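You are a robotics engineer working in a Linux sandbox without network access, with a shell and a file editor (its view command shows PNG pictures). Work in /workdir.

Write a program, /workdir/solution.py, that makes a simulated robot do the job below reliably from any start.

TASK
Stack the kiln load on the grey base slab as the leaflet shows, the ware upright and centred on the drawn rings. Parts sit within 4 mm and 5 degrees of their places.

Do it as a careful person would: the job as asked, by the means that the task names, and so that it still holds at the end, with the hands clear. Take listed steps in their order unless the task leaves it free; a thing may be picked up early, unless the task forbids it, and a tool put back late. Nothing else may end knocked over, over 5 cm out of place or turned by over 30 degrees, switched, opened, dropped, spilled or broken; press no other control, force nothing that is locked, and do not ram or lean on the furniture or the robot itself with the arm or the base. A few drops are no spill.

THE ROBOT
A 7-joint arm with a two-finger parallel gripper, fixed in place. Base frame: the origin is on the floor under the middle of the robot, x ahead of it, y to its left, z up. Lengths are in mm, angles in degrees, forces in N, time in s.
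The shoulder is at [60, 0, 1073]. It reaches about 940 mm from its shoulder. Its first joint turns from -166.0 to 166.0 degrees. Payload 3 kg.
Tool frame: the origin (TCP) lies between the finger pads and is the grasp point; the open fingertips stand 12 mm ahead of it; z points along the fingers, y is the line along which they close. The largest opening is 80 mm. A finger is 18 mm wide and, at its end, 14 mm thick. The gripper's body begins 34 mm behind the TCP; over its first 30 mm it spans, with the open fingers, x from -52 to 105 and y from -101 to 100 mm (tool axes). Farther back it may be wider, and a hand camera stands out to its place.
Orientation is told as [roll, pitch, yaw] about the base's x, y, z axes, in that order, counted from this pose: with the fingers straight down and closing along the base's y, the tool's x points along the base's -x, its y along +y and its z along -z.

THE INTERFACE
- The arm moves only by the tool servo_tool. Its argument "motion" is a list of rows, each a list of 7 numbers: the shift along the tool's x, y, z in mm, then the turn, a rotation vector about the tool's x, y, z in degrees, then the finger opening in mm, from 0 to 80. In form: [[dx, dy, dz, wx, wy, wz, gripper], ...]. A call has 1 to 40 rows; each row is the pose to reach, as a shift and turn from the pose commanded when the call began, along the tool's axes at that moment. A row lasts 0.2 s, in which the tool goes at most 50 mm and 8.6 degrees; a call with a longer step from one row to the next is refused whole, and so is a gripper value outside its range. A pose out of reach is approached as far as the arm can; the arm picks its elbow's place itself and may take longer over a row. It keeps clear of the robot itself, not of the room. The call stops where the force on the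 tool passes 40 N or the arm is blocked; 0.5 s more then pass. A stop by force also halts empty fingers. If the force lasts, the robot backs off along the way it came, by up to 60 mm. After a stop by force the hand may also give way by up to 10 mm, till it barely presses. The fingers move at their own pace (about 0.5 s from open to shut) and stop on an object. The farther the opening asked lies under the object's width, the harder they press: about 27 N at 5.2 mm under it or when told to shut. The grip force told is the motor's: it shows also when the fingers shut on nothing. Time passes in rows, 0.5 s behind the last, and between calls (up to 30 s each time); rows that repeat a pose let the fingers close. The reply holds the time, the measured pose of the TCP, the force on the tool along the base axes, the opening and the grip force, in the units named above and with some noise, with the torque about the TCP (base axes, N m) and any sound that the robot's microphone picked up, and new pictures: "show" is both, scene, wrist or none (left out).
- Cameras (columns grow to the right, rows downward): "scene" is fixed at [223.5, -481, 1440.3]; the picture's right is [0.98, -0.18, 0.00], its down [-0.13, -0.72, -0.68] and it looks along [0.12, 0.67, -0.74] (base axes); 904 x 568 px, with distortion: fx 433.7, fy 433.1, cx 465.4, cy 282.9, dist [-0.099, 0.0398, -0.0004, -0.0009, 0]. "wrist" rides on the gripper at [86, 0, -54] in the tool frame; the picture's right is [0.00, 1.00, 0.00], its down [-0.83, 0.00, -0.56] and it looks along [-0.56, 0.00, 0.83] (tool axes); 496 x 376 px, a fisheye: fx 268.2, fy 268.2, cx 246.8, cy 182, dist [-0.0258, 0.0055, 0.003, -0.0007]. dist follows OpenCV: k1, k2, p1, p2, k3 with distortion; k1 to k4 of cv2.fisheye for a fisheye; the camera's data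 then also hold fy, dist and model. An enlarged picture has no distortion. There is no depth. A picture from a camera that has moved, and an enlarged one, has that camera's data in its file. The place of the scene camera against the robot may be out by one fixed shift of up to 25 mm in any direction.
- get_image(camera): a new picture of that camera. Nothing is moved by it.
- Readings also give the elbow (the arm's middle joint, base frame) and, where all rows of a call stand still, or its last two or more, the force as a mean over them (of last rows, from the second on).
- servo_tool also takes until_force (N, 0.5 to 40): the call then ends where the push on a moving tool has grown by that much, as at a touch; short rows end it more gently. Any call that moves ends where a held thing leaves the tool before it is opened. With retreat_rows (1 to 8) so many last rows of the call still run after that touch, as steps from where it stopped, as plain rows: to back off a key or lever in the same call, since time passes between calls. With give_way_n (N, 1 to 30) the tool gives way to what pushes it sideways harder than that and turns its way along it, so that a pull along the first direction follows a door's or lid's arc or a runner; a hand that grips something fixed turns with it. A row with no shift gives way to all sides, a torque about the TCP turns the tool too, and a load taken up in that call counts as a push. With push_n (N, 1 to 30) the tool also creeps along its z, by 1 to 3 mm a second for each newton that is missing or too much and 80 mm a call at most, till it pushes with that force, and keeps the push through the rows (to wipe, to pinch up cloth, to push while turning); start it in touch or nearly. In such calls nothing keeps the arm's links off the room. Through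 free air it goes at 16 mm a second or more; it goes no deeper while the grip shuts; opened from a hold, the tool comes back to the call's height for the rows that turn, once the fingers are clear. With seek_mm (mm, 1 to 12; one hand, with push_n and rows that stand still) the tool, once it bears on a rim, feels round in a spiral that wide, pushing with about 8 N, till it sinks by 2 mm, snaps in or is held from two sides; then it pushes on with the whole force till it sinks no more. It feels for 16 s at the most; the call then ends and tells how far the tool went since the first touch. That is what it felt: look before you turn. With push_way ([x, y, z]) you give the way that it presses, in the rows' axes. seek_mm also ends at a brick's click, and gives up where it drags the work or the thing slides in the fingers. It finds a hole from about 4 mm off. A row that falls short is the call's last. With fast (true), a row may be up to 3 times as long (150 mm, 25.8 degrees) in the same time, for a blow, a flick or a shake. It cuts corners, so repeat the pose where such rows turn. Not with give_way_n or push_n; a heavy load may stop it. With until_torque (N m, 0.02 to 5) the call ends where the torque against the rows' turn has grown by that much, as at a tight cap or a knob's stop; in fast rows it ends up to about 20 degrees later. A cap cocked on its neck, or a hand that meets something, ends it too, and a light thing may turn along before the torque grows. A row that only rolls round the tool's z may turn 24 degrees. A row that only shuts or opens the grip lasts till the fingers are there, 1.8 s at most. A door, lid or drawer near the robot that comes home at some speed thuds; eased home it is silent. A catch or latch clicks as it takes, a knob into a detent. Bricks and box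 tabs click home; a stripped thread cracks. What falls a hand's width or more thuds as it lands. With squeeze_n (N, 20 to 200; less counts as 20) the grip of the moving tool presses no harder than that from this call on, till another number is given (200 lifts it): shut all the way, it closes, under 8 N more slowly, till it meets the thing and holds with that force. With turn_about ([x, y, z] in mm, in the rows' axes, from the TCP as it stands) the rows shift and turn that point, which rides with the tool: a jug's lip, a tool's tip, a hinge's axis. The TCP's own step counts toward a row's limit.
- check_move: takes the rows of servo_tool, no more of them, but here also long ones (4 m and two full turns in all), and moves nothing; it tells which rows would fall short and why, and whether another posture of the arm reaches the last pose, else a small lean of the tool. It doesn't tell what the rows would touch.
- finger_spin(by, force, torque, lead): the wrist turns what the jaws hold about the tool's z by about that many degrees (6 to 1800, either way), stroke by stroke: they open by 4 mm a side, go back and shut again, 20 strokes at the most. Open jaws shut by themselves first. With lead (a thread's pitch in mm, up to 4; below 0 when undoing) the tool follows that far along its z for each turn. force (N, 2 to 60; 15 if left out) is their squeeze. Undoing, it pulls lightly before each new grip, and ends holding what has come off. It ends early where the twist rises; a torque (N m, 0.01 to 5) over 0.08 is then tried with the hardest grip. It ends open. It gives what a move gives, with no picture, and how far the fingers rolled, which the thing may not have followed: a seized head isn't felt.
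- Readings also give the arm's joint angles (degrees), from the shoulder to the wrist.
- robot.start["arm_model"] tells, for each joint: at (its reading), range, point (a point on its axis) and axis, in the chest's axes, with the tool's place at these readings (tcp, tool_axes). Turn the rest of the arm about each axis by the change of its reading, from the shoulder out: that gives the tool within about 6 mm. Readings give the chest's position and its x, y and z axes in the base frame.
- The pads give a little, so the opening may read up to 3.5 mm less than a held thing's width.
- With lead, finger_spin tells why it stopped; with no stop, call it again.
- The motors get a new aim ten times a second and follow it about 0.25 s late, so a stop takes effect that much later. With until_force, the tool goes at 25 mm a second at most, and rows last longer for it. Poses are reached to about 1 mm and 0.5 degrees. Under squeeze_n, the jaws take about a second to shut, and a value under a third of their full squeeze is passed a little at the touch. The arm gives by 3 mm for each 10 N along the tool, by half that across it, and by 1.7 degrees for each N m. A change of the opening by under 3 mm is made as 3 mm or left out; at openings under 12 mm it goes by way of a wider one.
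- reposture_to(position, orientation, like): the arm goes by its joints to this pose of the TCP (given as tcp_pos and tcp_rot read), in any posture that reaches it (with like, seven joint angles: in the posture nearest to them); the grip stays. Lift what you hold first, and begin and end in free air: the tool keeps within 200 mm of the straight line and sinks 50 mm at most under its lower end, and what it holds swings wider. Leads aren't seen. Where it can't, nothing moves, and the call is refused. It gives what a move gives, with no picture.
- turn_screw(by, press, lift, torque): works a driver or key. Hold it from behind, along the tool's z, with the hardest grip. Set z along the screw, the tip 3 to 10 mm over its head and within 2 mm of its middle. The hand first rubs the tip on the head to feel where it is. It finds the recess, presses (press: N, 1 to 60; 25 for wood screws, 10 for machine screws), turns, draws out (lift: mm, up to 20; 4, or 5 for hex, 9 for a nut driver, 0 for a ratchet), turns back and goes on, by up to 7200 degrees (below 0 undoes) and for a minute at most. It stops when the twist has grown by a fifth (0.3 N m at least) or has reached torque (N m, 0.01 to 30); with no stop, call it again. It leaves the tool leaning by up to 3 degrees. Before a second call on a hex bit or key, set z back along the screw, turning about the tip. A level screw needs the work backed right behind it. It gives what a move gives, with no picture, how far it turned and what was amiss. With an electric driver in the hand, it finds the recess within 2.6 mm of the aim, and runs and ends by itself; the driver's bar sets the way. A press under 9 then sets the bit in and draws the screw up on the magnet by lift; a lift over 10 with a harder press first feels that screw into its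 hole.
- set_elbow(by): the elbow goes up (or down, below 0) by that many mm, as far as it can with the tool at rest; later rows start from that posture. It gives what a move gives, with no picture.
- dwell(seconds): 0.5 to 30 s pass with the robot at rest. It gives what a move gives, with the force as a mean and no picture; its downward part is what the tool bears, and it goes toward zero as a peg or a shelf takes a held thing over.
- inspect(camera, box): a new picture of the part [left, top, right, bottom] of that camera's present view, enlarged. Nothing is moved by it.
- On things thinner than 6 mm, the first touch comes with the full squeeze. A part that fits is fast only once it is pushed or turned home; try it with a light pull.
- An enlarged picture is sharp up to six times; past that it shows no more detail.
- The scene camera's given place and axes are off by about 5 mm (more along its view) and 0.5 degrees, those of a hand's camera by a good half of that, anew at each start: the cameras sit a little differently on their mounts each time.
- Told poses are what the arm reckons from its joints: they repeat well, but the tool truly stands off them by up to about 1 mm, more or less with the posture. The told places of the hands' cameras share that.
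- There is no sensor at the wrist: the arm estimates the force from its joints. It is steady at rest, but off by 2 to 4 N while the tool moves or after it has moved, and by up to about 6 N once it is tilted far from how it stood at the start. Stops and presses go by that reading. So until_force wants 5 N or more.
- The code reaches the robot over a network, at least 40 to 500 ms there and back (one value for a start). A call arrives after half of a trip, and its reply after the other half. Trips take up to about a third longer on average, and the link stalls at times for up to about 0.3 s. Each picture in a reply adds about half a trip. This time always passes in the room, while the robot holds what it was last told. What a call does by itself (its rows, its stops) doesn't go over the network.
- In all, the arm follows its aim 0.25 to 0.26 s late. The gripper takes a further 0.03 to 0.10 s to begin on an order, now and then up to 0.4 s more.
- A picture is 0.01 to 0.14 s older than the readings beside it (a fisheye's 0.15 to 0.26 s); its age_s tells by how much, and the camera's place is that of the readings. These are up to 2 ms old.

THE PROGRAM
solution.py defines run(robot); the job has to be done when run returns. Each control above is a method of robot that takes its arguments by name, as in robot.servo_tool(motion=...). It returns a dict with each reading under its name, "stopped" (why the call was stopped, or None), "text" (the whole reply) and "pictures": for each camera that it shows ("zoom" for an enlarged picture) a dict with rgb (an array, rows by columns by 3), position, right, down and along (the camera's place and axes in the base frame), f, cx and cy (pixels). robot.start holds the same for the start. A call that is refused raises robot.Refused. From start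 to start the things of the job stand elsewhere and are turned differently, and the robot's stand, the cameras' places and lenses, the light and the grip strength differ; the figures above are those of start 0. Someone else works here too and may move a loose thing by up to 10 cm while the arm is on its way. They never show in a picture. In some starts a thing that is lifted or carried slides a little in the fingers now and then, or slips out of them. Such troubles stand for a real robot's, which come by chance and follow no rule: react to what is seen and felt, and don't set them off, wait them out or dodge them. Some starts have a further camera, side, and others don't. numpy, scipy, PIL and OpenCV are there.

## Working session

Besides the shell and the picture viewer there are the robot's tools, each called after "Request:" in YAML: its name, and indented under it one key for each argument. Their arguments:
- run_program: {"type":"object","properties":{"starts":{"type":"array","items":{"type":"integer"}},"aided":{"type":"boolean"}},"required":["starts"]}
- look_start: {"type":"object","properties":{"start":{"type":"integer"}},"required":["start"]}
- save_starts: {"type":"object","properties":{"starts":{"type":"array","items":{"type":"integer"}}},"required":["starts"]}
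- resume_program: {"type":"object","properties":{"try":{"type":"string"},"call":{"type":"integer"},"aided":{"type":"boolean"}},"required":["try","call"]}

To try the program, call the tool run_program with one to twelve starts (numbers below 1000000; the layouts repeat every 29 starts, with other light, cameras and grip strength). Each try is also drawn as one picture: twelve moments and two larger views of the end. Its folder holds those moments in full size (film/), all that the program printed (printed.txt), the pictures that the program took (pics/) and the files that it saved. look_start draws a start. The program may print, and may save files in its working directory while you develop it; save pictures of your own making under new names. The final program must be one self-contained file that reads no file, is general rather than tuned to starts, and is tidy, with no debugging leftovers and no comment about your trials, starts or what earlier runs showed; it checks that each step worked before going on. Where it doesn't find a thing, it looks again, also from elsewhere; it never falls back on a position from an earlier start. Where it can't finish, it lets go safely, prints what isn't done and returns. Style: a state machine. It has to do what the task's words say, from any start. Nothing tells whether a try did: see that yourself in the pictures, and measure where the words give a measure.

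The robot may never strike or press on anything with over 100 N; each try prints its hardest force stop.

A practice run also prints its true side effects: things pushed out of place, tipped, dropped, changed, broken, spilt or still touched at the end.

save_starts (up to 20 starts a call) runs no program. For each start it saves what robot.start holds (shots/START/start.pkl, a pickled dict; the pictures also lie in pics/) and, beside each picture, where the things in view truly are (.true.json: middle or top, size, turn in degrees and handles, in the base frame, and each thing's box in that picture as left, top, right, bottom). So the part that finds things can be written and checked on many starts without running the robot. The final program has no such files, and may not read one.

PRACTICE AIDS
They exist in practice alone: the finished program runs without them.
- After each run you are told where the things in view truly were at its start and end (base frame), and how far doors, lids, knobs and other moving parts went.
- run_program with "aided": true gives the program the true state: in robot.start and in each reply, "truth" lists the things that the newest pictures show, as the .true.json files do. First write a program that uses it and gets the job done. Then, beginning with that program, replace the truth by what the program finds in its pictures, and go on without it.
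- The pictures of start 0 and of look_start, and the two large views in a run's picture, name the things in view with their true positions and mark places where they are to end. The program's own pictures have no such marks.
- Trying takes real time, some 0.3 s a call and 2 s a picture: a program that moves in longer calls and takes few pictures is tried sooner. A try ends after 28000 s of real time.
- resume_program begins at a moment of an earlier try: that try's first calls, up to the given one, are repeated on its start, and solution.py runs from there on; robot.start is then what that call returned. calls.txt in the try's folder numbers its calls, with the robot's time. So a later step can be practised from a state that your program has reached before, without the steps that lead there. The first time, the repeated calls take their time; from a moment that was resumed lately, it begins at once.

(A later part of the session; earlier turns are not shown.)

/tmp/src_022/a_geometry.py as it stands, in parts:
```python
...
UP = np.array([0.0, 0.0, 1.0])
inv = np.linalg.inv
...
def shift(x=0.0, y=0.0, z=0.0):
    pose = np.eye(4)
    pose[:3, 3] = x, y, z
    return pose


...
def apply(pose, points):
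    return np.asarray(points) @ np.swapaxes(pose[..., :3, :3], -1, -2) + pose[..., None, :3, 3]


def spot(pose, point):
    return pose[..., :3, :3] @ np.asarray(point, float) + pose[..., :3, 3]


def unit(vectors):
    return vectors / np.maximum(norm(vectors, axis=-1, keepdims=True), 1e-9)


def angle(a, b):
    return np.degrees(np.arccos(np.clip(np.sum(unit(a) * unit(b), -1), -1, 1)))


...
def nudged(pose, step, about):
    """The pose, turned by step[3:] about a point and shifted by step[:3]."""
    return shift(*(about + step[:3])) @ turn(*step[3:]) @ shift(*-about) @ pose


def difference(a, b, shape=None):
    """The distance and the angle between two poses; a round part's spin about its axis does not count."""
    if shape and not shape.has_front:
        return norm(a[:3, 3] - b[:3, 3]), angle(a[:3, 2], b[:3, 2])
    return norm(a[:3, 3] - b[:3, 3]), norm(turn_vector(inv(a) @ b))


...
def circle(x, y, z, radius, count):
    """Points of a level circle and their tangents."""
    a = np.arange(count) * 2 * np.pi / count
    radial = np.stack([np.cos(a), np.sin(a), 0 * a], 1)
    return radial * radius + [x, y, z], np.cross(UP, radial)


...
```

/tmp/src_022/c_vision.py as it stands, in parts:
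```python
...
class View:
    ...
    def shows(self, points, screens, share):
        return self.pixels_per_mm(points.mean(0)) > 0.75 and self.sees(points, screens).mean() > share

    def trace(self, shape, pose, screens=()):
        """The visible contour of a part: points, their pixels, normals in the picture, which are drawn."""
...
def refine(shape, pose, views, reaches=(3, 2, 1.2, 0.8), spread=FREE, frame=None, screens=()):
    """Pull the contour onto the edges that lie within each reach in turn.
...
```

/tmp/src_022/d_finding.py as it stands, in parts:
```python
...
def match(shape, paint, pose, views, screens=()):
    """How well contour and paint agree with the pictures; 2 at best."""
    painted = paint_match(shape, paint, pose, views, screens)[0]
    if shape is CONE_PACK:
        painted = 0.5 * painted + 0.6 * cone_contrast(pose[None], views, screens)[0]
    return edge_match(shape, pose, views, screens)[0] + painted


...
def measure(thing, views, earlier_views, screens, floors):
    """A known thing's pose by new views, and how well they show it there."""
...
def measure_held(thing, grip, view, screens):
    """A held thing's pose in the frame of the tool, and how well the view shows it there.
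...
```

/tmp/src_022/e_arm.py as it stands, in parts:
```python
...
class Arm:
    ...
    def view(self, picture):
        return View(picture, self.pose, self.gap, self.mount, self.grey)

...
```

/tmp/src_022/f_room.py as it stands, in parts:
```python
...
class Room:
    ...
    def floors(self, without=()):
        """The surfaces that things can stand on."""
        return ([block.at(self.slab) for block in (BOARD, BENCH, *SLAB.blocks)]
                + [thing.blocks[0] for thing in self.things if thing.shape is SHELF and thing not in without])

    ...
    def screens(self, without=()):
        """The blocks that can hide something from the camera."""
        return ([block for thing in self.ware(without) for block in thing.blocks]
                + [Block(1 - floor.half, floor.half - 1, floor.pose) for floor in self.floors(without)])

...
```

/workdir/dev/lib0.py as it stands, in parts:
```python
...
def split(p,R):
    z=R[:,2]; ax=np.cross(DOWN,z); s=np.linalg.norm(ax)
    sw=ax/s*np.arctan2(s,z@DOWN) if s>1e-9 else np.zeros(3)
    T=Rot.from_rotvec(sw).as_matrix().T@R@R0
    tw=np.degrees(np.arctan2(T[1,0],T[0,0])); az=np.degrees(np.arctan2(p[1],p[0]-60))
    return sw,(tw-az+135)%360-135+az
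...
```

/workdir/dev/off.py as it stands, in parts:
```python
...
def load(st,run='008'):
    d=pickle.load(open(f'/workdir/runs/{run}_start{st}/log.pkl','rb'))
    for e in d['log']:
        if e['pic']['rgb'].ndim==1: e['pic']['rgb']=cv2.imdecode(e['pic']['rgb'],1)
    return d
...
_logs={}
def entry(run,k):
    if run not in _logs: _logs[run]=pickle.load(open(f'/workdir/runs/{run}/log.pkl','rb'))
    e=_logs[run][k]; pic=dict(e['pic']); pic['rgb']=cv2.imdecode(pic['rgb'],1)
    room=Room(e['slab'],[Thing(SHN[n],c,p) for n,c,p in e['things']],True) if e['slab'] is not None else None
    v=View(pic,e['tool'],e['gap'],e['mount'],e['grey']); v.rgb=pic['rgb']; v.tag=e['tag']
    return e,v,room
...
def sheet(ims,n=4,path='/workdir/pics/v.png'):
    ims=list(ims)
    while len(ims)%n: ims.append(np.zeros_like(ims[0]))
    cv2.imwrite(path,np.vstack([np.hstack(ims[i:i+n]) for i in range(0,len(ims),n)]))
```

```bash
cd /workdir && sed -n '108,150p;358,392p' runs/022_start65/trace.txt | cut -c1-230; grep -n "" runs/022_start65/calls.txt | sed -n '75,100p' | cut -c1-250
```

```text
CHECK left short prop [202s cpu 31]
   view 19
   seen saucet=1.88(1.5/0) poty=1.86(1.6/0) shortb=1.63(0.9/0) shortb=1.71(0.7/0) shortb=1.75(0.4/0)
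   placed left short prop [0.6 0.4 0. ] 0.7/0.0
CHOOSE left short prop [204s cpu 32]
   plan short prop [-212.9 -159.5  -22. ] t0.0 h45 -> [ 75. -56.   0.] t0.0 h20 cost 0.0 w25 lean 0
APPROACH right short prop [214s cpu 36]
   t147.9 [-212.8 -159.8   91.4] t0.2 h95 gap 38.0 gf 0.0 F [-0.2, 1.7, 0.1] q [79, 32, 10, 107, -8, 41, 43]  []
   view 20
   seen potg=1.94(0.9/0) saucet=1.87(0.8/0) bowly=1.88(0.7/0) shortb=1.76(0.9/0) shortb=1.69(0.8/0)
GRIP right short prop [217s cpu 36]
   t150.1 [-212.2 -158.4   59.5] t0.3 h95 gap 38.0 gf 0.1 F [-0.5, 0.6, 0.2] q [79, 36, 10, 106, -9, 39, 43]  []
   t152.7 [-213.  -159.5   21.2] t0.2 h95 gap 38.0 gf 0.0 F [-0.6, -0.1, 1.3] q [80, 40, 9, 106, -10, 35, 44]  []
   view 21
   seen potg=1.82(1.2/0) bowly=1.80(0.6/0) shortb=1.67(0.3/0)
   t154.7 [-211.6 -159.5   21.2] t0.2 h95 gap 38.0 gf 0.0 F [-1.2, 0.3, 1.0] q [79, 40, 9, 106, -10, 35, 44]  []
   t156.0 [-211.9 -158.6   21.3] t0.2 h95 gap 38.0 gf 0.0 F [-0.8, 1.0, 1.4] q [79, 40, 9, 106, -10, 35, 44]  []
   t157.1 [-212.9 -158.3   22. ] t0.3 h95 gap 24.6 gf 21.6 F [-0.6, 0.8, 1.4] q [79, 40, 9, 105, -10, 35, 44] row 1: passed its limit at 61 N (the readi []
   t158.4 [-212.9 -158.3   22. ] t0.4 h95 gap 24.6 gf 21.4 F [-0.5, 1.1, -0.3] q [79, 40, 9, 105, -10, 36, 44]  []
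   t160.0 [-212.6 -158.4   46.7] t0.4 h95 gap 24.4 gf 20.8 F [-1.1, 1.4, -1.8] q [79, 38, 10, 106, -9, 38, 43]  []
CARRY right short prop [229s cpu 36]
   t163.4 [ 75.8 -55.3  78.5] t0.4 h70 gap 24.4 gf 20.9 F [-0.5, 1.5, 0.1] q [57, 27, 3, 118, -2, 35, 36]  []
   t165.0 [ 74.6 -55.5  62.6] t0.4 h70 gap 24.4 gf 21.0 F [-0.5, 1.0, 0.6] q [57, 29, 3, 118, -2, 34, 36]  []
   view 22
   inhand later 1.57 shift [-0.3 -0.1 -0.1] swing [ 0.  -0.3  0. ] spin -0.0
SET_DOWN right short prop [236s cpu 37]
   t167.1 [ 74.8 -54.6  57.6] t0.4 h70 gap 24.4 gf 20.9 F [-0.3, 1.5, 1.4] q [57, 30, 3, 118, -2, 33, 36]  []
   t168.3 [ 75.1 -55.5  57.6] t0.4 h70 gap 24.4 gf 21.0 F [-0.7, 1.6, 0.3] q [57, 29, 3, 118, -2, 33, 36]  []
   t169.6 [ 75.  -55.6  56.2] t0.4 h70 gap 24.4 gf 21.1 F [-0.8, 1.5, 0.8] q [57, 30, 3, 118, -2, 33, 36]  []
   t172.2 [ 76.1 -54.8  45.3] t0.4 h70 gap 24.4 gf 20.9 F [-0.1, 1.6, 1.1] q [57, 31, 2, 118, -2, 32, 36]  []
   t173.5 [ 76.1 -54.8  45.4] t0.4 h70 gap 27.4 gf 0.1 F [0.0, 1.4, 1.8] q [57, 31, 2, 118, -2, 32, 36]  []
   t174.9 [ 76.1 -54.8  45.4] t0.4 h70 gap 34.5 gf 0.0 F [-0.1, 1.5, 1.7] q [57, 31, 2, 118, -2, 32, 36]  []
   t177.6 [ 75.6 -55.  115.5] t0.4 h70 gap 34.5 gf 0.1 F [0.1, 1.7, -1.0] q [56, 23, 3, 118, -2, 39, 36]  []
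CHECK right short prop [249s cpu 37]
   view 23
   seen shelfg=1.69(0.9/0) beakeb=1.94(1.0/0) beakeg=1.94(0.5/0) poty=1.82(4.4/0) shortb=1.78(1.3/0) shortb=1.84(1.2/0) shortb=1.70(0.8/0) cone c=1.45(0.2/0)
   placed right short prop [1.3 0.3 0. ] 1.3/0.0
CHOOSE right short prop [251s cpu 37]
   plan pot [-154.7  -30.1  -22. ] t0.0 h45 -> [-63.  42.   0.] t0.0 h50 cost 0.1 w48 lean 0
APPROACH blue pot [259s cpu 40]
   t186.9 [-154.2  -31.1   68.4] t0.2 h-145 gap 61.4 gf 0.1 F [-0.9, 0.9, 0.5] q [55, 49, 27, 88, -27, 51, -78]  []
   view 24
   seen shelfg=1.77(2.3/0) potg=1.88(3.0/0) potb=1.97(1.0/0) bowly=1.71(1.3/0) poty=1.90(0.6/0) shortb=1.85(0.9/0)
   seen beakeg=1.87(1.5/0) saucet=1.82(0.8/0) tall b=1.81(0.8/0)
   placed left tall prop [0.3 0.8 0.1] 0.8/0.0
CHOOSE left tall prop [511s cpu 65]
   cannot reach would fall short: row 6, 7, 8 (row 6: joint 7 at its end (1 is at the shoulder); short by 19.0 mm and 78.0 degrees; another posture of the arm reaches the last pose)
   plan tall prop [ 408.  -111.4  -21.9] t0.0 h45 -> [ 75.1 -55.9  61. ] t0.0 h80 cost 0.0 w25 lean 0
APPROACH right tall prop [512s cpu 65]
   t428.1 [ 408.6 -112.4  115.6] t0.3 h-165 gap 37.7 gf 0.1 F [-1.5, 0.9, 0.1] q [-4, 19, 29, 128, -16, 37, -114]  []
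   view 54
   seen tall b=1.70(1.8/0)
GRIP right tall prop [515s cpu 65]
   t430.3 [ 408.8 -109.9   83.9] t0.2 h-165 gap 37.7 gf 0.1 F [-1.1, 1.7, 1.3] q [-3, 24, 27, 127, -19, 34, -112]  []
   t432.9 [ 409.1 -109.2   46.2] t0.3 h-165 gap 37.7 gf 0.1 F [-0.8, 1.6, 1.3] q [-1, 29, 24, 126, -23, 29, -109]  []
   view 55
   seen tall b=1.71(0.4/0)
   t434.8 [ 408.7 -109.2   46.7] t0.3 h-165 gap 24.6 gf 21.7 F [-1.8, 0.9, 0.4] q [0, 28, 24, 126, -23, 29, -109] row 2: passed its limit at 61 N (the readi []
   t436.2 [ 408.7 -109.2   46.7] t0.3 h-165 gap 24.6 gf 21.4 F [-1.5, 0.9, -0.4] q [0, 28, 24, 126, -23, 29, -109]  []
   t437.8 [ 408.9 -109.9   71.5] t0.3 h-165 gap 24.6 gf 21.5 F [-0.5, 1.6, -1.5] q [-2, 25, 26, 127, -20, 32, -110]  []
CARRY right tall prop [525s cpu 65]
   t441.5 [ 75.1 -55.4 164. ] t0.3 h-130 gap 24.6 gf 21.4 F [-1.7, 0.7, 0.3] q [18, 24, 44, 117, -22, 48, -111]  []
   t443.2 [ 74.8 -55.8 148.7] t0.2 h-130 gap 24.6 gf 21.1 F [0.0, 1.4, 0.1] q [19, 25, 42, 117, -24, 46, -110]  []
   view 56
   inhand later 1.66 shift [-0.6  0.2 -0.1] swing [-0.2 -0.6  0. ] spin -0.0
SET_DOWN right tall prop [531s cpu 65]
   t445.2 [ 75.3 -55.6 142.6] t0.2 h-130 gap 24.6 gf 20.8 F [-0.8, 2.1, 0.5] q [19, 26, 42, 117, -24, 46, -109]  []
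   t447.9 [ 75.3 -55.9 130.4] t0.5 h-130 gap 24.6 gf 21.1 F [-0.2, 2.0, 0.1] q [20, 27, 41, 118, -26, 43, -109]  []
   t449.1 [ 75.3 -56.2 130.3] t0.3 h-130 gap 27.6 gf 0.1 F [-0.7, 0.8, 1.5] q [20, 27, 41, 118, -25, 44, -108]  []
   t450.4 [ 75.2 -56.2 130.4] t0.3 h-130 gap 33.6 gf 0.0 F [-0.8, 0.7, 1.6] q [20, 27, 41, 118, -25, 44, -108]  []
   t452.9 [ 75.5 -56.6 200.6] t0.3 h-130 gap 33.6 gf 0.0 F [-0.2, 1.4, -1.3] q [15, 20, 46, 116, -18, 51, -113]  []
CHECK right tall prop [543s cpu 65]
   view 57
   seen beakeb=1.97(0.6/0) beakeg=1.95(0.6/0) tall b=1.69(0.8/0) saucet=1.86(0.7/0) tall b=1.80(0.6/0) tall b=1.79(0.3/0) cone c=1.26(0.8/1)
   placed right tall prop [-0.3  0.   0.1] 0.2/0.0
CHOOSE right tall prop [544s cpu 66]
   plan saucer [ -27.4 -207.4  -21.9] t0.0 h-90 -> [-63.   41.8  61. ] t0.0 h-100 cost 0.6 w48 lean 0
APPROACH left saucer [545s cpu 66]
75:75 165.0 s servo_tool
76:76 165.4 s get_image
77:77 167.1 s servo_tool
78:78 168.3 s servo_tool
79:79 169.6 s servo_tool
80:80 172.2 s servo_tool
81:81 173.5 s servo_tool
82:82 174.9 s servo_tool
83:83 177.6 s servo_tool
84:84 177.9 s get_image
85:85 181.8 s check_move
86:86 186.9 s servo_tool
87:87 187.2 s get_image
88:88 189.0 s servo_tool
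89:89 191.6 s servo_tool
90:90 192.0 s get_image
91:91 193.6 s servo_tool
92:92 195.0 s servo_tool
93:93 196.7 s servo_tool
94:94 198.8 s servo_tool
95:95 200.4 s servo_tool
96:96 200.8 s get_image
97:97 202.6 s servo_tool
98:98 205.2 s servo_tool
99:99 206.5 s servo_tool
100:100 207.9 s servo_tool
```

```bash
cd /workdir && for d in runs/02[012]_start*; do echo -n "$d: "; grep -c "passed its limit\|changed by" $d/trace.txt; done; grep -h "passed its limit" runs/02[012]_start*/trace.txt | cut -c1-230
```

```text
runs/020_start12: 0
runs/020_start14: 0
runs/020_start16: 1
runs/020_start19: 0
runs/020_start21: 0
runs/020_start22: 0
runs/020_start26: 2
runs/020_start4: 0
runs/021_start10: 0
runs/021_start19: 0
runs/021_start2: 0
runs/021_start20: 0
runs/021_start22: 0
runs/021_start25: 0
runs/021_start26: 0
runs/021_start6: 4
runs/022_start22: 0
runs/022_start58: 0
runs/022_start6: 0
runs/022_start61: 0
runs/022_start65: 15
runs/022_start69: 0
runs/022_start73: 0
runs/022_start74: 0
runs/022_start75: 0
runs/022_start86: 0
   t502.8 [ 291.8 -109.7   46.9] t0.3 h165 gap 24.4 gf 21.6 F [0.0, -0.8, 1.5] q [54, 18, -15, 142, 13, 21, -93] row 1: passed its limit at 45 N (the readi []
   t157.1 [-212.9 -158.3   22. ] t0.3 h95 gap 24.6 gf 21.6 F [-0.6, 0.8, 1.4] q [79, 40, 9, 105, -10, 35, 44] row 1: passed its limit at 61 N (the readi []
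   t434.8 [ 408.7 -109.2   46.7] t0.3 h-165 gap 24.6 gf 21.7 F [-1.8, 0.9, 0.4] q [0, 28, 24, 126, -23, 29, -109] row 2: passed its limit at 61 N (the readi []
```

```bash
cd /workdir && ls runs/022_start65 runs/022_start65/film; sed -n '66,74p' runs/022_start65/calls.txt; head -c 600 runs/022_start65/printed.txt; grep -n "   seen" runs/022_start65/trace.txt | sed -n '10,60p' | cut -c1-200
```

```text
runs/022_start65:
calls.txt
film
film.png
log.pkl
pics
printed.txt
solution.py
trace.txt

runs/022_start65/film:
00_0s.png
01_39s.png
02_98s.png
03_126s.png
04_182s.png
05_254s.png
06_353s.png
07_491s.png
08_680s.png
09_796s.png
10_931s.png
11_1081s.png
66 150.1 s servo_tool
67 152.7 s servo_tool
68 153.1 s get_image
69 154.7 s servo_tool
70 156.0 s servo_tool
71 157.1 s servo_tool
72 158.4 s servo_tool
73 160.0 s servo_tool
74 163.4 s servo_tool
set_down: the shelf stops 20 mm above its seat
set_down: the shelf stops 19 mm above its seat
set_down: the shelf stops 19 mm above its seat
set_down: the shelf stops 19 mm above its seat
set_down: the tall prop stops 6 mm above its seat
set_down: the tall prop stops 6 mm above its seat
set_down: the tall prop stops 6 mm above its seat
set_down: the tall prop stops 5 mm above its seat
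set_down: the tall prop stops 6 mm above its seat
set_down: the tall prop stops 8 mm above its seat
set_down: the tall prop stops 8 mm above its seat
set_down: the tall prop stops 6 mm above its seat
The kiln loa122:   seen potg=1.82(1.2/0) bowly=1.80(0.6/0) shortb=1.67(0.3/0)
143:   seen shelfg=1.69(0.9/0) beakeb=1.94(1.0/0) beakeg=1.94(0.5/0) poty=1.82(4.4/0) shortb=1.78(1.3/0) shortb=1.84(1.2/0) shortb=1.70(0.8/0) cone c=1.45(0.2/0)
150:   seen shelfg=1.77(2.3/0) potg=1.88(3.0/0) potb=1.97(1.0/0) bowly=1.71(1.3/0) poty=1.90(0.6/0) shortb=1.85(0.9/0)
155:   seen potb=1.94(0.4/0)
172:   seen potb=1.94(1.0/0) saucet=1.79(1.2/0) poty=1.92(1.7/0) shortb=1.82(0.9/0)
179:   seen shelfg=1.78(0.9/0) potg=1.97(1.2/0)
184:   seen potg=1.92(0.3/0)
201:   seen potg=1.94(1.1/0) saucet=1.90(0.7/0) shortb=1.79(0.5/0) shortb=1.81(1.6/0) shortb=1.73(1.0/0)
208:   seen potb=1.96(0.2/0) poty=1.88(1.4/0)
213:   seen poty=1.80(0.5/0)
230:   seen potg=1.90(0.8/0) potb=1.89(1.0/0) poty=1.92(0.8/0) shortb=1.81(0.6/0) shortb=1.67(1.3/0)
238:   seen potg=1.95(0.6/0) potb=1.95(0.5/0) beakeb=1.96(0.2/0) saucet=1.89(0.2/0) poty=1.93(0.4/0) shortb=1.81(0.5/0) shortb=1.78(0.5/0) shortb=1.84(0.4/0)
244:   seen shelfg=1.81(1.2/0) saucet=1.86(0.9/0)
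249:   seen shelfg=1.84(0.5/0) saucet=1.68(1.3/0)
267:   seen shelfg=1.79(0.8/0)
274:   seen saucet=1.86(0.9/0)
279:   seen saucet=1.80(0.3/0)
297:   seen beakeg=1.87(2.1/0) saucet=1.82(0.5/0) cone c=1.66(0.6/6)
305:   seen beakeg=1.98(0.1/0) saucet=1.86(1.7/0) tall b=1.77(0.4/0) cone c=1.72(0.3/1)
310:   seen beakeg=1.97(0.2/0) saucet=1.85(1.9/0) tall b=1.81(0.1/0) cone c=1.67(0.3/1)
328:   seen beakeb=1.95(0.4/0) tall b=1.77(0.2/0)
335:   seen tall b=1.72(0.9/0) saucet=1.86(0.4/0) tall b=1.81(1.7/0) cone c=1.60(1.3/7)
340:   seen tall b=1.73(0.3/0) saucet=1.86(0.3/0) tall b=1.79(1.6/0)
358:   seen beakeg=1.87(1.5/0) saucet=1.82(0.8/0) tall b=1.81(0.8/0)
366:   seen tall b=1.70(1.8/0)
371:   seen tall b=1.71(0.4/0)
388:   seen beakeb=1.97(0.6/0) beakeg=1.95(0.6/0) tall b=1.69(0.8/0) saucet=1.86(0.7/0) tall b=1.80(0.6/0) tall b=1.79(0.3/0) cone c=1.26(0.8/1)
396:   seen saucet=1.87(1.5/0) bowly=1.76(2.0/0)
401:   seen saucet=1.83(0.4/0)
417:   seen saucet=1.84(0.6/0) tall b=1.84(0.2/0)
424:   seen beakeb=1.91(1.2/0) beakeg=1.95(0.6/0) saucet=1.86(0.6/0)
429:   seen saucet=1.82(0.2/0)
447:   seen beakeb=1.96(0.7/0) saucet=1.88(1.6/0) tall b=1.79(0.4/0)
454:   seen beakeg=1.91(0.8/0) cone c=1.89(0.7/0)
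459:   seen cone c=1.82(0.2/0)
477:   seen beakeg=1.89(1.2/0) saucet=1.83(1.4/0) tall b=1.84(0.9/0) saucet=1.85(0.3/0) cone c=1.85(0.3/0)
484:   seen beakeg=1.94(0.5/0) cone c=1.11(1.8/1)
489:   seen beakeg=1.87(0.2/0)
505:   seen beakeg=1.87(0.9/0) tall b=1.76(0.4/0) tall b=1.77(1.0/0)
512:   seen beakeb=1.94(0.6/0) cone c=1.13(0.9/7)
517:   seen beakeb=1.88(0.3/0)
533:   seen beakeb=1.93(2.3/0) tall b=1.67(0.5/0) tall b=1.75(0.2/0) tall b=1.74(0.7/0) cone c=1.74(2.7/1)
541:   seen beakeb=1.93(1.7/0) beakeg=1.92(1.1/0) tall b=1.78(0.3/0) tall b=1.85(0.8/0) tall b=1.80(0.2/0) cone c=1.81(1.5/0)
547:   seen shelfg=1.81(2.0/0)
552:   seen shelfg=1.88(0.7/0)
615:   seen
640:   seen beakeb=1.82(4.9/0) beakeg=1.81(3.9/0) tall b=1.67(3.8/0) tall b=1.85(2.8/0) tall b=1.79(2.5/0) cone c=1.80(3.1/1)
648:   seen beakeb=1.98(0.7/0) tall b=1.71(0.4/0) tall b=1.74(0.6/0) tall b=1.78(0.2/0) cone c=1.70(0.7/0)
653:   seen beakeb=1.97(1.2/0) tall b=1.73(0.6/0) tall b=1.65(0.1/0) cone c=1.77(0.6/1)
721:   seen tall b=1.76(1.4/0)
728:   seen tall b=1.79(0.5/0) cone c=1.25(1.7/1)
```

```bash
cd /workdir && sed -n '534,660p' runs/022_start65/trace.txt | cut -c1-200 | sed 's/ q \[[^]]*\]//'
```

```text
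   placed blue beaker [-1.3  1.9 -0.1] 1.5/0.0
CHOOSE blue beaker [694s cpu 74]
REVIEW upper shelf [694s cpu 74]
   t615.1 [-24.7 -24.9 254.4] t10.0 h45 gap 80.0 gf 0.0 F [0.6, 1.1, 1.1]  []
   view 78
   t619.3 [  2.6  -2.4 258.3] t20.3 h135 gap 80.0 gf 0.0 F [-1.3, 1.5, 0.2]  []
   view 79
   seen beakeb=1.93(1.7/0) beakeg=1.92(1.1/0) tall b=1.78(0.3/0) tall b=1.85(0.8/0) tall b=1.80(0.2/0) cone c=1.81(1.5/0)
CHOOSE upper shelf [701s cpu 75]
   plan shelf [-314.6   28.2    5.9] t0.0 h0 -> [  0.   0. 147.] t0.0 h0 cost 4.8 w34 lean 30
APPROACH upper shelf [701s cpu 75]
   t626.3 [-314.9   25.7   75.8] t30.1 h-90 gap 43.0 gf 0.0 F [-1.7, 2.6, 0.5]  []
   view 80
   seen shelfg=1.81(2.0/0)
GRIP upper shelf [705s cpu 76]
   t628.6 [-315.    27.1   43.3] t30.1 h-90 gap 43.0 gf 0.1 F [-1.8, 1.9, 0.0]  []
   t631.1 [-315.6   27.5    5.4] t30.1 h-90 gap 43.0 gf 0.0 F [-1.6, 1.3, 1.1]  []
   view 81
   seen shelfg=1.88(0.7/0)
   t633.1 [-315.2   26.7    4.6] t30.1 h-90 gap 43.0 gf 0.0 F [-1.0, 1.3, 0.8]  []
   t635.1 [-315.4   26.6    3.5] t29.9 h-90 gap 33.8 gf 20.6 F [-0.9, 1.7, -3.4]  []
   t636.3 [-315.3   26.8    3.7] t29.9 h-90 gap 33.8 gf 20.8 F [-1.1, 2.2, -4.3]  []
   t638.0 [-314.6   26.5   29.9] t29.9 h-90 gap 33.8 gf 21.5 F [0.2, 1.9, -5.9]  []
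CARRY upper shelf [717s cpu 76]
   t642.2 [ -0.2  -2.3 178.3] t30.0 h-90 gap 33.8 gf 20.7 F [-2.2, 1.6, -3.6]  []
   t643.5 [ -0.1  -3.3 176.4] t30.1 h-90 gap 33.8 gf 21.0 F [-1.5, 1.3, -3.3]  []
   view 82
   inhand later 1.36 shift [ 0.2 -0.  -0.1] swing [0.1 0.4 0.1] spin 0.0
SET_DOWN upper shelf [725s cpu 77]
   t645.9 [ -0.1  -2.8 170.2] t30.1 h-90 gap 33.8 gf 20.6 F [-1.1, 1.4, -3.5]  []
   t647.6 [ -0.1  -3.1 165.4] t29.6 h-90 gap 33.8 gf 21.3 F [-1.4, 0.7, -2.7] row 4: changed by as much as was asked; th []
   !! Trouble('the shelf stops 20 mm above its seat')
RECOVER upper shelf [731s cpu 77]
   t649.2 [  0.3  -2.8 184.7] t29.5 h-90 gap 33.8 gf 20.9 F [-1.0, 0.9, -5.2]  []
CARRY upper shelf [734s cpu 77]
   t650.7 [  1.2  -1.9 179.8] t30.1 h-90 gap 33.8 gf 20.8 F [-2.0, 1.6, -5.2]  []
   t652.0 [  0.9  -2.1 175.9] t29.5 h-90 gap 33.8 gf 20.7 F [-0.8, 1.6, -4.2]  []
   view 83
   inhand later 1.37 shift [ 0.2 -0.  -0. ] swing [0.1 0.8 0.1] spin 0.0
SET_DOWN upper shelf [738s cpu 77]
   t654.4 [  1.4  -2.1 169.8] t30.2 h-90 gap 33.8 gf 20.7 F [-1.5, 2.5, -4.6]  []
   t655.9 [  0.7  -1.5 165.2] t30.2 h-90 gap 33.8 gf 21.0 F [-1.9, 1.6, -2.6] row 4: changed by as much as was asked; th []
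   !! Trouble('the shelf stops 19 mm above its seat')
RECOVER upper shelf [744s cpu 77]
   t657.6 [  0.4  -1.2 184.8] t29.9 h-90 gap 33.8 gf 21.4 F [-0.7, 1.9, -6.4]  []
CARRY upper shelf [747s cpu 77]
   t658.8 [  0.   -1.5 179.9] t29.8 h-90 gap 33.8 gf 21.2 F [-1.0, 1.6, -4.9]  []
   t660.1 [ -0.1  -0.8 175.3] t29.8 h-90 gap 33.8 gf 20.8 F [-1.7, 3.3, -5.6]  []
   view 84
   inhand later 1.35 shift [ 0.3 -0.  -0.1] swing [0.1 0.2 0. ] spin 0.0
SET_DOWN upper shelf [751s cpu 78]
   t662.4 [ -1.3  -2.1 170.6] t29.9 h-90 gap 33.8 gf 21.3 F [-1.3, 1.5, -5.1]  []
   t663.6 [ -0.2  -1.7 170. ] t29.8 h-90 gap 33.8 gf 21.4 F [-2.2, 2.1, -5.0]  []
   t665.2 [ -0.8  -1.4 165.1] t30.4 h-90 gap 33.8 gf 21.0 F [-1.8, 1.1, -2.7] row 4: changed by as much as was asked; th []
   !! Trouble('the shelf stops 19 mm above its seat')
RECOVER upper shelf [757s cpu 78]
   t666.9 [ -0.6  -1.4 185.1] t30.3 h-90 gap 33.8 gf 20.6 F [-1.7, 1.7, -6.5]  []
CARRY upper shelf [759s cpu 78]
   t668.3 [  0.4  -2.5 179.3] t29.7 h-90 gap 33.8 gf 21.2 F [-1.6, 1.6, -5.0]  []
   t669.5 [ -0.2  -3.4 176. ] t30.1 h-90 gap 33.8 gf 20.9 F [-2.5, 1.9, -4.9]  []
   view 85
   inhand later 1.36 shift [ 0.3 -0.  -0.1] swing [0. 0. 0.] spin 0.0
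SET_DOWN upper shelf [764s cpu 79]
   t671.9 [ -0.4  -2.8 169.9] t29.9 h-90 gap 33.8 gf 21.7 F [-1.3, 1.8, -4.4]  []
   t673.6 [  0.2  -2.8 165.1] t30.4 h-90 gap 33.8 gf 21.2 F [-1.2, 0.4, -2.5] row 4: changed by as much as was asked; th []
   !! Trouble('the shelf stops 19 mm above its seat')
RECOVER upper shelf [769s cpu 79]
   t675.2 [  0.2  -2.7 185.1] t29.8 h-90 gap 33.8 gf 21.8 F [-2.0, 1.8, -5.4]  []
PARK upper shelf [772s cpu 79]
PUT_DOWN upper shelf [772s cpu 79]
   t679.6 [ 199.8 -124.4   98. ] t29.9 h-90 gap 33.8 gf 21.3 F [-1.1, 1.4, -4.5]  []
   t688.0 [ 199.9 -124.9   -7.2] t29.8 h-90 gap 33.8 gf 20.5 F [-1.3, 0.8, -3.2] row 38: changed by as much as was asked; t []
   t689.2 [ 199.9 -124.7   -7.1] t29.9 h-90 gap 36.8 gf 0.1 F [-0.9, 1.4, 1.6]  []
   t690.5 [ 199.9 -124.9   -7.2] t29.8 h-90 gap 39.8 gf 0.0 F [-0.9, 1.3, 1.6]  []
   t693.1 [ 199.7 -124.6   62.2] t29.9 h-90 gap 39.8 gf 0.0 F [-1.6, 2.0, -0.7]  []
SEARCH upper shelf [792s cpu 79]
   t699.8 [ 178.1 -146.   197.3] t5.7 h107 gap 79.8 gf 0.0 F [-0.5, 0.5, -0.3]  []
   t702.4 [ 168.8 -155.9  197. ] t9.8 h45 gap 79.8 gf 0.1 F [-0.1, 1.2, 0.1]  []
   view 86
   t706.5 [ 230.1 -155.   196.4] t10.0 h135 gap 79.8 gf 0.1 F [-0.8, 1.7, 1.0]  []
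   view 87
   seen
   missing [] cornered []
      shelf grey [ 0.1 -0.7 61.1] t0.0 h-0
      pot green [63.5 42.2  0. ] t0.0 h20
      pot blue [-62.9  42.7   0. ] t0.0 h50
      beaker blue [63.3 41.4 65.3] t0.0 h60
      beaker green [-63.5  41.4  65.7] t0.0 h60
      saucer terracotta [-62.7  42.4  61.1] t0.0 h-100
      bowl yellow [-276.6 -200.5  -22. ] t0.0 h45
      tall prop buff [-75.5 -55.6  61.1] t0.0 h90
      saucer terracotta [64.5 41.2 61.1] t0.0 h-160
      tall prop buff [ 0.8 56.  61.1] t0.0 h50
      pot yellow [  0.2 -47.9   0. ] t0.0 h80
      tall prop buff [ 75.1 -56.3  61.1] t0.0 h80
      short prop buff [ 75.6 -55.5   0. ] t0.0 h20
      short prop buff [-74.9 -55.8   0. ] t0.0 h20
      short prop buff [ 0.6 56.7  0. ] t0.0 h20
      cone pack clay [ -1.2 -47.6  61.1] t0.0 h-1
      shelf grey [ 199.7 -117.5  -10.9] t0.0 h-0
CHOOSE upper shelf [801s cpu 80]
REVIEW upper shelf [801s cpu 80]
   t711.8 [-25.7 -26.6 254.2] t10.1 h45 gap 79.8 gf 0.0 F [-0.4, 0.3, 0.2]  []
   view 88
   t716.0 [  3.7  -2.4 258.3] t20.0 h135 gap 79.8 gf 0.2 F [-0.8, 2.8, -0.5]  []
   view 89
   seen beakeb=1.82(4.9/0) beakeg=1.81(3.9/0) tall b=1.67(3.8/0) tall b=1.85(2.8/0) tall b=1.79(2.5/0) cone c=1.80(3.1/1)
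CHOOSE upper shelf [806s cpu 81]
   t720.5 [  75.5 -211.5  370.3] t0.1 h109 gap 79.8 gf 0.1 F [-0.3, 1.5, 0.9]  []
   t726.0 [  75.2 -211.3  370.6] t0.1 h109 gap 79.8 gf 0.0 F [-0.1, 0.9, 0.7]  []
   plan tall prop [ 1.2 53.2 61.1] t0.0 h50 -> [ 0.2 56.2 61. ] t0.0 h50 cost 0.0 w25 lean 0
APPROACH back tall prop [811s cpu 81]
   t730.5 [  0.4  53.1 199.7] t0.1 h170 gap 37.7 gf 0.1 F [-1.0, 1.5, 0.8]  []
   view 90
   seen beakeb=1.98(0.7/0) tall b=1.71(0.4/0) tall b=1.74(0.6/0) tall b=1.78(0.2/0) cone c=1.70(0.7/0)
GRIP back tall prop [813s cpu 81]
   t732.8 [  1.3  53.9 166.8] t0.1 h170 gap 37.7 gf 0.1 F [-0.8, 1.6, 1.2]  []
   t735.3 [  1.2  54.6 129.4] t0.1 h170 gap 37.7 gf 0.1 F [-0.6, 1.5, 0.6]  []
   view 91
   seen beakeb=1.97(1.2/0) tall b=1.73(0.6/0) tall b=1.65(0.1/0) cone c=1.77(0.6/1)
   t737.5 [  0.5  53.6 129.3] t0.4 h170 gap 37.7 gf 0.2 F [-0.1, 1.6, 1.3]  []
   t739.0 [  0.5  53.5 129.7] t0.4 h170 gap 24.6 gf 21.3 F [0.3, 0.2, 2.0]  []
   t740.2 [  0.6  53.6 129.7] t0.4 h170 gap 24.6 gf 20.9 F [0.3, 0.3, 1.7]  []
   t741.9 [  0.6  53.9 154.1] t0.4 h170 gap 24.6 gf 20.6 F [0.3, 2.4, -1.6]  []
CARRY back tall prop [827s cpu 82]
   t743.4 [  0.2  55.6 163.7] t0.4 h170 gap 24.6 gf 21.0 F [-0.9, 0.7, -1.1]  []
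   t745.0 [ -0.2  56.3 148.9] t0.4 h170 gap 24.6 gf 20.5 F [-0.2, 1.1, 0.6]  []
```

```bash
cd /workdir && cat > dev/t8.py <<'EOF'
exec(open('/workdir/dev/off.py').read())
run='022_start65'; ims=[]
for k in (79,80,81,82,83,84,85,88):
    e,v,room=entry(run,k)
    out=[]
    held=room.things[e['move'][0]] if e['holding'] else None
    if held: held.pose=e['tool']@e['move'][1]
    items=[]
    for t in room.things:
        if t is held: items.append((t.shape,t.pose,(0,255,0))); continue
        scr=room.screens((t,))
        if v.shows(apply(t.pose,t.shape.core),scr,0.3) :
            sc,p=measure(t,[v],(),scr,room.floors((t,)))
            out.append(f"{t.shape.name[:6]} {sc:.2f} {((inv(room.slab)@p)[:3,3]-(inv(room.slab)@t.pose)[:3,3]).round(1)}")
        items.append((t.shape,t.pose,(0,0,255)))
    print(k,v.tag,out)
    im=v.rgb[...,::-1].copy(); im=np.clip(im*(120/im.mean()),0,255).astype(np.uint8)
    s=740/im.shape[1]; im=cv2.resize(im,None,fx=s,fy=s,interpolation=cv2.INTER_CUBIC)
    for sh,p,col in items:
        for u in v.trace(sh,p,[b for t in room.things if t.pose is not p for b in t.blocks])[1]*s: cv2.circle(im,(int(u[0]*16),int(u[1]*16)),12,col,-1,16,4)
    if k in (81,82,83,85): ims.append(im[:560])
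sheet(ims,2)
EOF
OMP_NUM_THREADS=1 python3 dev/t8.py; grep -n "gf" runs/022_start65/trace.txt | sed -n '20,32p' | cut -c1-100
```

```text
79 review ['shelf 1.94 [-0.5 -0.3  0.4]', 'beaker 1.93 [1.3 0.4 0. ]', 'beaker 1.92 [-0.3 -0.5  0. ]', 'tall p 1.76 [-0.   0.1  0. ]', 'tall p 1.79 [0.5 0.  0. ]', 'tall p 1.70 [-0.  -0.1 -0. ]', 'cone p 1.73 [-1.4 -0.5 -0. ]']
80 approach ['shelf 1.81 [-0.6  1.8 -0.4]']
81 grip ['shelf 1.84 [-0.3 -0.6 -0.6]']
82 carry []
83 carry []
84 carry []
85 carry []
88 review ['shelf 1.92 [ 0.1 -2.8  0.2]', 'beaker 1.79 [ 0.5 -4.1 -1.4]', 'beaker 1.74 [ 0.3 -1.2  0. ]', 'tall p 1.59 [ 1.3 -3.5  0. ]', 'tall p 1.86 [ 0.2 -2.9 -0. ]', 'tall p 1.84 [ 1.3 -1.9  0. ]', 'cone p 1.56 [-1.5 -2.8  2.8]']
68:   t92.9 [-1.2 55.6 61.7] t0.4 h70 gap 24.6 gf 21.3 F [-0.9, 1.3, 2.1] q [62, 47, 1, 84, -1, 48, 
72:   t94.9 [ 0.5 56.1 54.9] t1.0 h70 gap 24.6 gf 21.7 F [0.2, 0.4, -0.5] q [63, 48, 0, 85, -2, 47, 
73:   t97.6 [-0.  56.1 43.1] t1.2 h70 gap 24.6 gf 21.3 F [-0.5, 1.1, 1.4] q [63, 49, 1, 85, -1, 45, 
74:   t98.8 [-0.  56.1 43.2] t1.2 h70 gap 27.6 gf 0.1 F [-0.4, 1.1, 1.7] q [63, 49, 1, 85, -1, 45, 3
75:   t100.3 [-0.  56.1 43.2] t1.2 h70 gap 33.6 gf 0.1 F [-0.2, 1.0, 1.8] q [63, 49, 1, 85, -1, 45, 
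76:   t102.9 [  0.4  55.8 113.2] t1.2 h70 gap 33.6 gf 0.1 F [0.5, 1.0, -2.2] q [62, 42, 1, 86, -1, 5
84:   t111.6 [-340.7 -200.4   89.5] t0.2 h-165 gap 37.5 gf 0.0 F [-1.0, 1.5, 0.3] q [77, 46, 26, 87,
88:   t113.8 [-341.6 -198.5   59.4] t0.2 h-165 gap 37.5 gf 0.1 F [0.0, 0.0, 0.6] q [77, 50, 26, 86, 
89:   t116.4 [-341.1 -198.2   20.7] t0.4 h-165 gap 37.5 gf 0.0 F [-0.1, 1.1, 1.2] q [78, 54, 24, 85,
92:   t118.4 [-341.3 -198.7   20.9] t0.2 h-165 gap 37.5 gf 0.0 F [0.2, 1.0, 1.4] q [78, 54, 24, 85, 
93:   t119.9 [-341.2 -198.7   20.8] t0.1 h-165 gap 24.8 gf 21.2 F [0.0, 0.9, 1.4] q [78, 54, 24, 85,
94:   t121.1 [-341.3 -198.6   20.8] t0.1 h-165 gap 24.8 gf 21.4 F [0.0, 0.9, 1.3] q [78, 54, 24, 85,
95:   t122.8 [-341.5 -198.7   46.1] t0.1 h-165 gap 24.8 gf 21.4 F [-0.4, 1.0, -1.4] q [78, 51, 25, 8
```

View /workdir/pics/v.png

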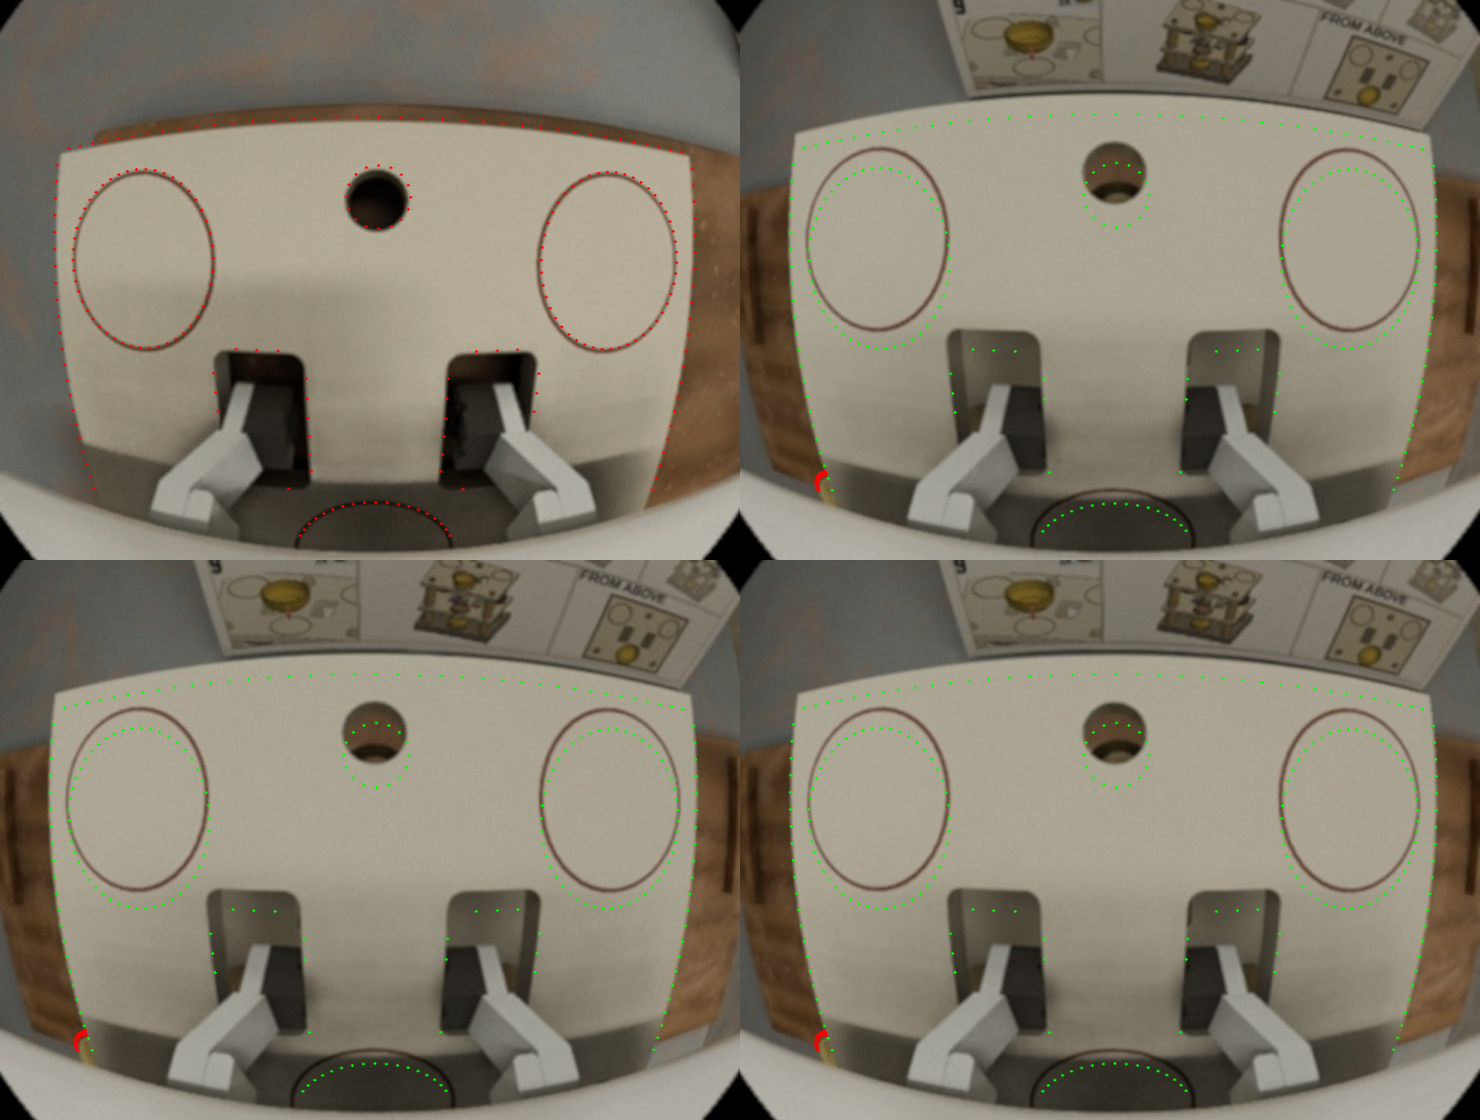

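```bash
cd /workdir && cp solution.py /tmp/sol_dev.py && cat > solution.py <<'EOF'
def run(robot):
    print(robot.start["text"])
    r=robot.servo_tool(motion=[[0,0,0,0,0,0,0]]*2,squeeze_n=20,show="wrist")
    print(r["text"])
    r=robot.get_image(camera="scene")
EOF
cat > dev/t9.py <<'EOF'
exec(open('/workdir/dev/off.py').read())
def held2(thing, grip, view, screens):
    closing = view.tool[:3, 1]
    down = unit(closing * closing[2] - UP); side=np.cross(closing,down)
    frame = shift(*spot(view.tool, UP * 5))
    frame[:3, :3] = np.c_[side, closing, down]
    fits = []
    for aside,sunk in itertools.product((-9,-4.5,0,4.5,9),(0,4)):
        guess = nudged(view.tool @ grip, np.r_[down * sunk+side*aside, 0,0,0], frame[:3, 3])
        pose = refine(thing.shape, guess, [view], (4, 2.5, 1.5, 0.8), (3,0.1,3,0.2,3,0.2), frame, screens)
        distance, degrees = difference(view.tool @ grip, pose, thing.shape)
        score = match(thing.shape, thing.colour, pose, [view], screens) - min((distance + degrees) / 100, 0.2)
        fits.append((score, inv(view.tool) @ pose))
    s,p=max(fits, key=lambda fit: fit[0])
    return s,p,frame
for run in sys.argv[1:]:
    run=run.split('/')[-1]
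    n=len(pickle.load(open(f'/workdir/runs/{run}/log.pkl','rb')))
    entry(run,0)
    for k,e in enumerate(_logs[run]):
        if e['tag']=='carry' and e['holding'] and e['move'][0]>=0:
            e,v,room=entry(run,k); t=room.things[e['move'][0]]; g=e['move'][1]; scr=room.screens((t,))
            if not v.shows(apply(v.tool @ g, t.shape.core), scr, 0.25): continue
            s1,p1=measure_held(t,g,v,scr); s2,p2,f=held2(t,g,v,scr)
            d=lambda p:(f[:3,:3].T@(spot(v.tool@p@inv(g),UP*5)-f[:3,3]))[::2].round(1)
            print(run,k,t.shape.name.replace(' ','_'),f'{s1:.2f} {s2:.2f} {s2-s1:+.2f}',d(p1),f'{difference(g,p1,t.shape)[1]:.0f}',d(p2),f'{difference(g,p2,t.shape)[1]:.0f}',f'lean{angle(v.tool[:3,2],-UP):.0f}',flush=True)
    del _logs[run]
EOF
(OMP_NUM_THREADS=1 timeout 570 python3 dev/t9.py runs/022_start{65,22,58,6,61} > /tmp/h1.txt 2>&1 &  OMP_NUM_THREADS=1 timeout 570 python3 dev/t9.py runs/022_start{69,73,74,75,86} > /tmp/h2.txt 2>&1; wait); cat /tmp/h1.txt /tmp/h2.txt | wc -l; cat /tmp/h1.txt /tmp/h2.txt | sort -k6 -g -r | head -40
```

```text
185
022_start65 84 shelf 1.36 1.80 +0.45 [ 0.2 -0.2] 0 [ 5.1 -0.3] 0 lean30
022_start65 83 shelf 1.36 1.81 +0.45 [ 0.3 -0.2] 1 [ 5.1 -0.4] 0 lean30
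022_start65 82 shelf 1.36 1.81 +0.45 [ 0.2 -0.1] 0 [ 5.1 -0.4] 0 lean30
022_start65 85 shelf 1.37 1.78 +0.41 [ 0.2 -0.2] 0 [ 5.1 -0.4] 0 lean30
022_start22 56 tall_prop 1.61 1.71 +0.10 [-0.  -1.9] 0 [-3.6  0.9] 2 lean0
022_start65 14 short_prop 1.46 1.55 +0.09 [-0.2 -0.2] 0 [-4.   1.7] 3 lean0
022_start73 22 short_prop 1.60 1.68 +0.08 [-0.5 -0.3] 0 [-3.1  1.1] 2 lean0
022_start65 95 tall_prop 1.53 1.61 +0.08 [-0. -0.] 1 [-3.1  1.8] 3 lean0
022_start65 94 tall_prop 1.54 1.62 +0.08 [0.  0.4] 1 [-3.6  2.1] 3 lean1
022_start65 68 cone_pack 1.45 1.53 +0.08 [-0.2  0.9] 1 [-2.2  1.9] 0 lean0
022_start58 20 short_prop 1.58 1.66 +0.08 [-0.2  0.2] 0 [-2.7  1.7] 2 lean0
022_start22 12 short_prop 1.56 1.64 +0.08 [-0.3 -0.4] 1 [-3.   0.7] 2 lean0
022_start73 18 short_prop 1.68 1.75 +0.07 [-0.5 -0.1] 1 [-2.3  0.7] 2 lean0
022_start65 96 tall_prop 1.54 1.61 +0.07 [0.3 0.1] 1 [-3.2  1.9] 3 lean0
022_start58 28 short_prop 1.61 1.68 +0.07 [-0.2  2.6] 1 [-2.4  2. ] 0 lean45
022_start75 16 short_prop 1.56 1.62 +0.06 [-0.  -0.2] 1 [-1.9  0.3] 3 lean22
022_start22 60 tall_prop 1.63 1.68 +0.06 [-0.1 -0.3] 0 [-2.3  0.7] 2 lean0
022_start22 52 tall_prop 1.69 1.75 +0.06 [-0.2 -0.2] 0 [-2.1  0.7] 1 lean0
022_start22 16 short_prop 1.59 1.66 +0.06 [-0.2 -0.2] 0 [-2.3  0.7] 2 lean0
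022_start75 46 tall_prop 1.68 1.73 +0.05 [-0.   0.1] 1 [-2.2  1.2] 2 lean0
022_start73 52 tall_prop 1.65 1.70 +0.05 [-0.1 -0.4] 0 [-2.3  0.6] 2 lean0
022_start65 93 tall_prop 1.56 1.61 +0.05 [0.3 0.6] 0 [-3.1  1.7] 3 lean1
022_start65 92 tall_prop 1.59 1.64 +0.05 [0.3 0.3] 0 [-3.5  2. ] 3 lean0
022_start6 93 tall_prop 1.70 1.74 +0.05 [-0.1  0.2] 0 [-2.6  1.7] 2 lean0
022_start58 64 tall_prop 1.63 1.68 +0.05 [0.3 0.7] 0 [-2.3  2.1] 2 lean0
022_start86 23 short_prop 1.65 1.69 +0.04 [-0.4  0. ] 1 [-2.1  1.2] 2 lean0
022_start75 42 tall_prop 1.66 1.69 +0.04 [-0.1  0.3] 0 [-2.  1.] 2 lean0
022_start69 67 tall_prop 1.69 1.72 +0.04 [-0.1 -0.4] 0 [-1.4  0.3] 1 lean0
022_start61 50 tall_prop 1.71 1.76 +0.04 [-0.3  0.3] 1 [-2.   1.1] 2 lean0
022_start58 56 tall_prop 1.69 1.73 +0.04 [-0.   0.8] 0 [-2.3  1.9] 2 lean0
022_start58 16 short_prop 1.62 1.66 +0.04 [-0.1  0.3] 0 [-1.9  1.3] 2 lean0
022_start74 20 short_prop 1.72 1.74 +0.03 [-0.4 -0.5] 1 [-1.9  0.3] 2 lean1
022_start73 68 cone_pack 1.60 1.63 +0.03 [-0.1 -0.6] 1 [-1.1  0.1] 1 lean0
022_start73 56 tall_prop 1.63 1.66 +0.03 [-0.   0.9] 0 [-2.2  2. ] 2 lean0
022_start69 37 pot 1.77 1.80 +0.03 [-0.   0.2] 1 [-0.7  0.5] 1 lean0
022_start65 114 tall_prop 1.60 1.63 +0.03 [-0.1  0.2] 0 [-4.2  2. ] 2 lean1
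022_start61 70 cone_pack 1.79 1.81 +0.03 [-0.1  0.1] 1 [-1.5  1.4] 0 lean0
022_start61 54 tall_prop 1.69 1.72 +0.03 [-0.1  2.2] 0 [-1.9  3.1] 2 lean0
022_start61 20 short_prop 1.64 1.67 +0.03 [-0.4  0.3] 1 [-2.   1.2] 2 lean0
022_start22 25 short_prop 1.62 1.64 +0.03 [-0.2 -0.1] 0 [-1.2  0.4] 1 lean0
```

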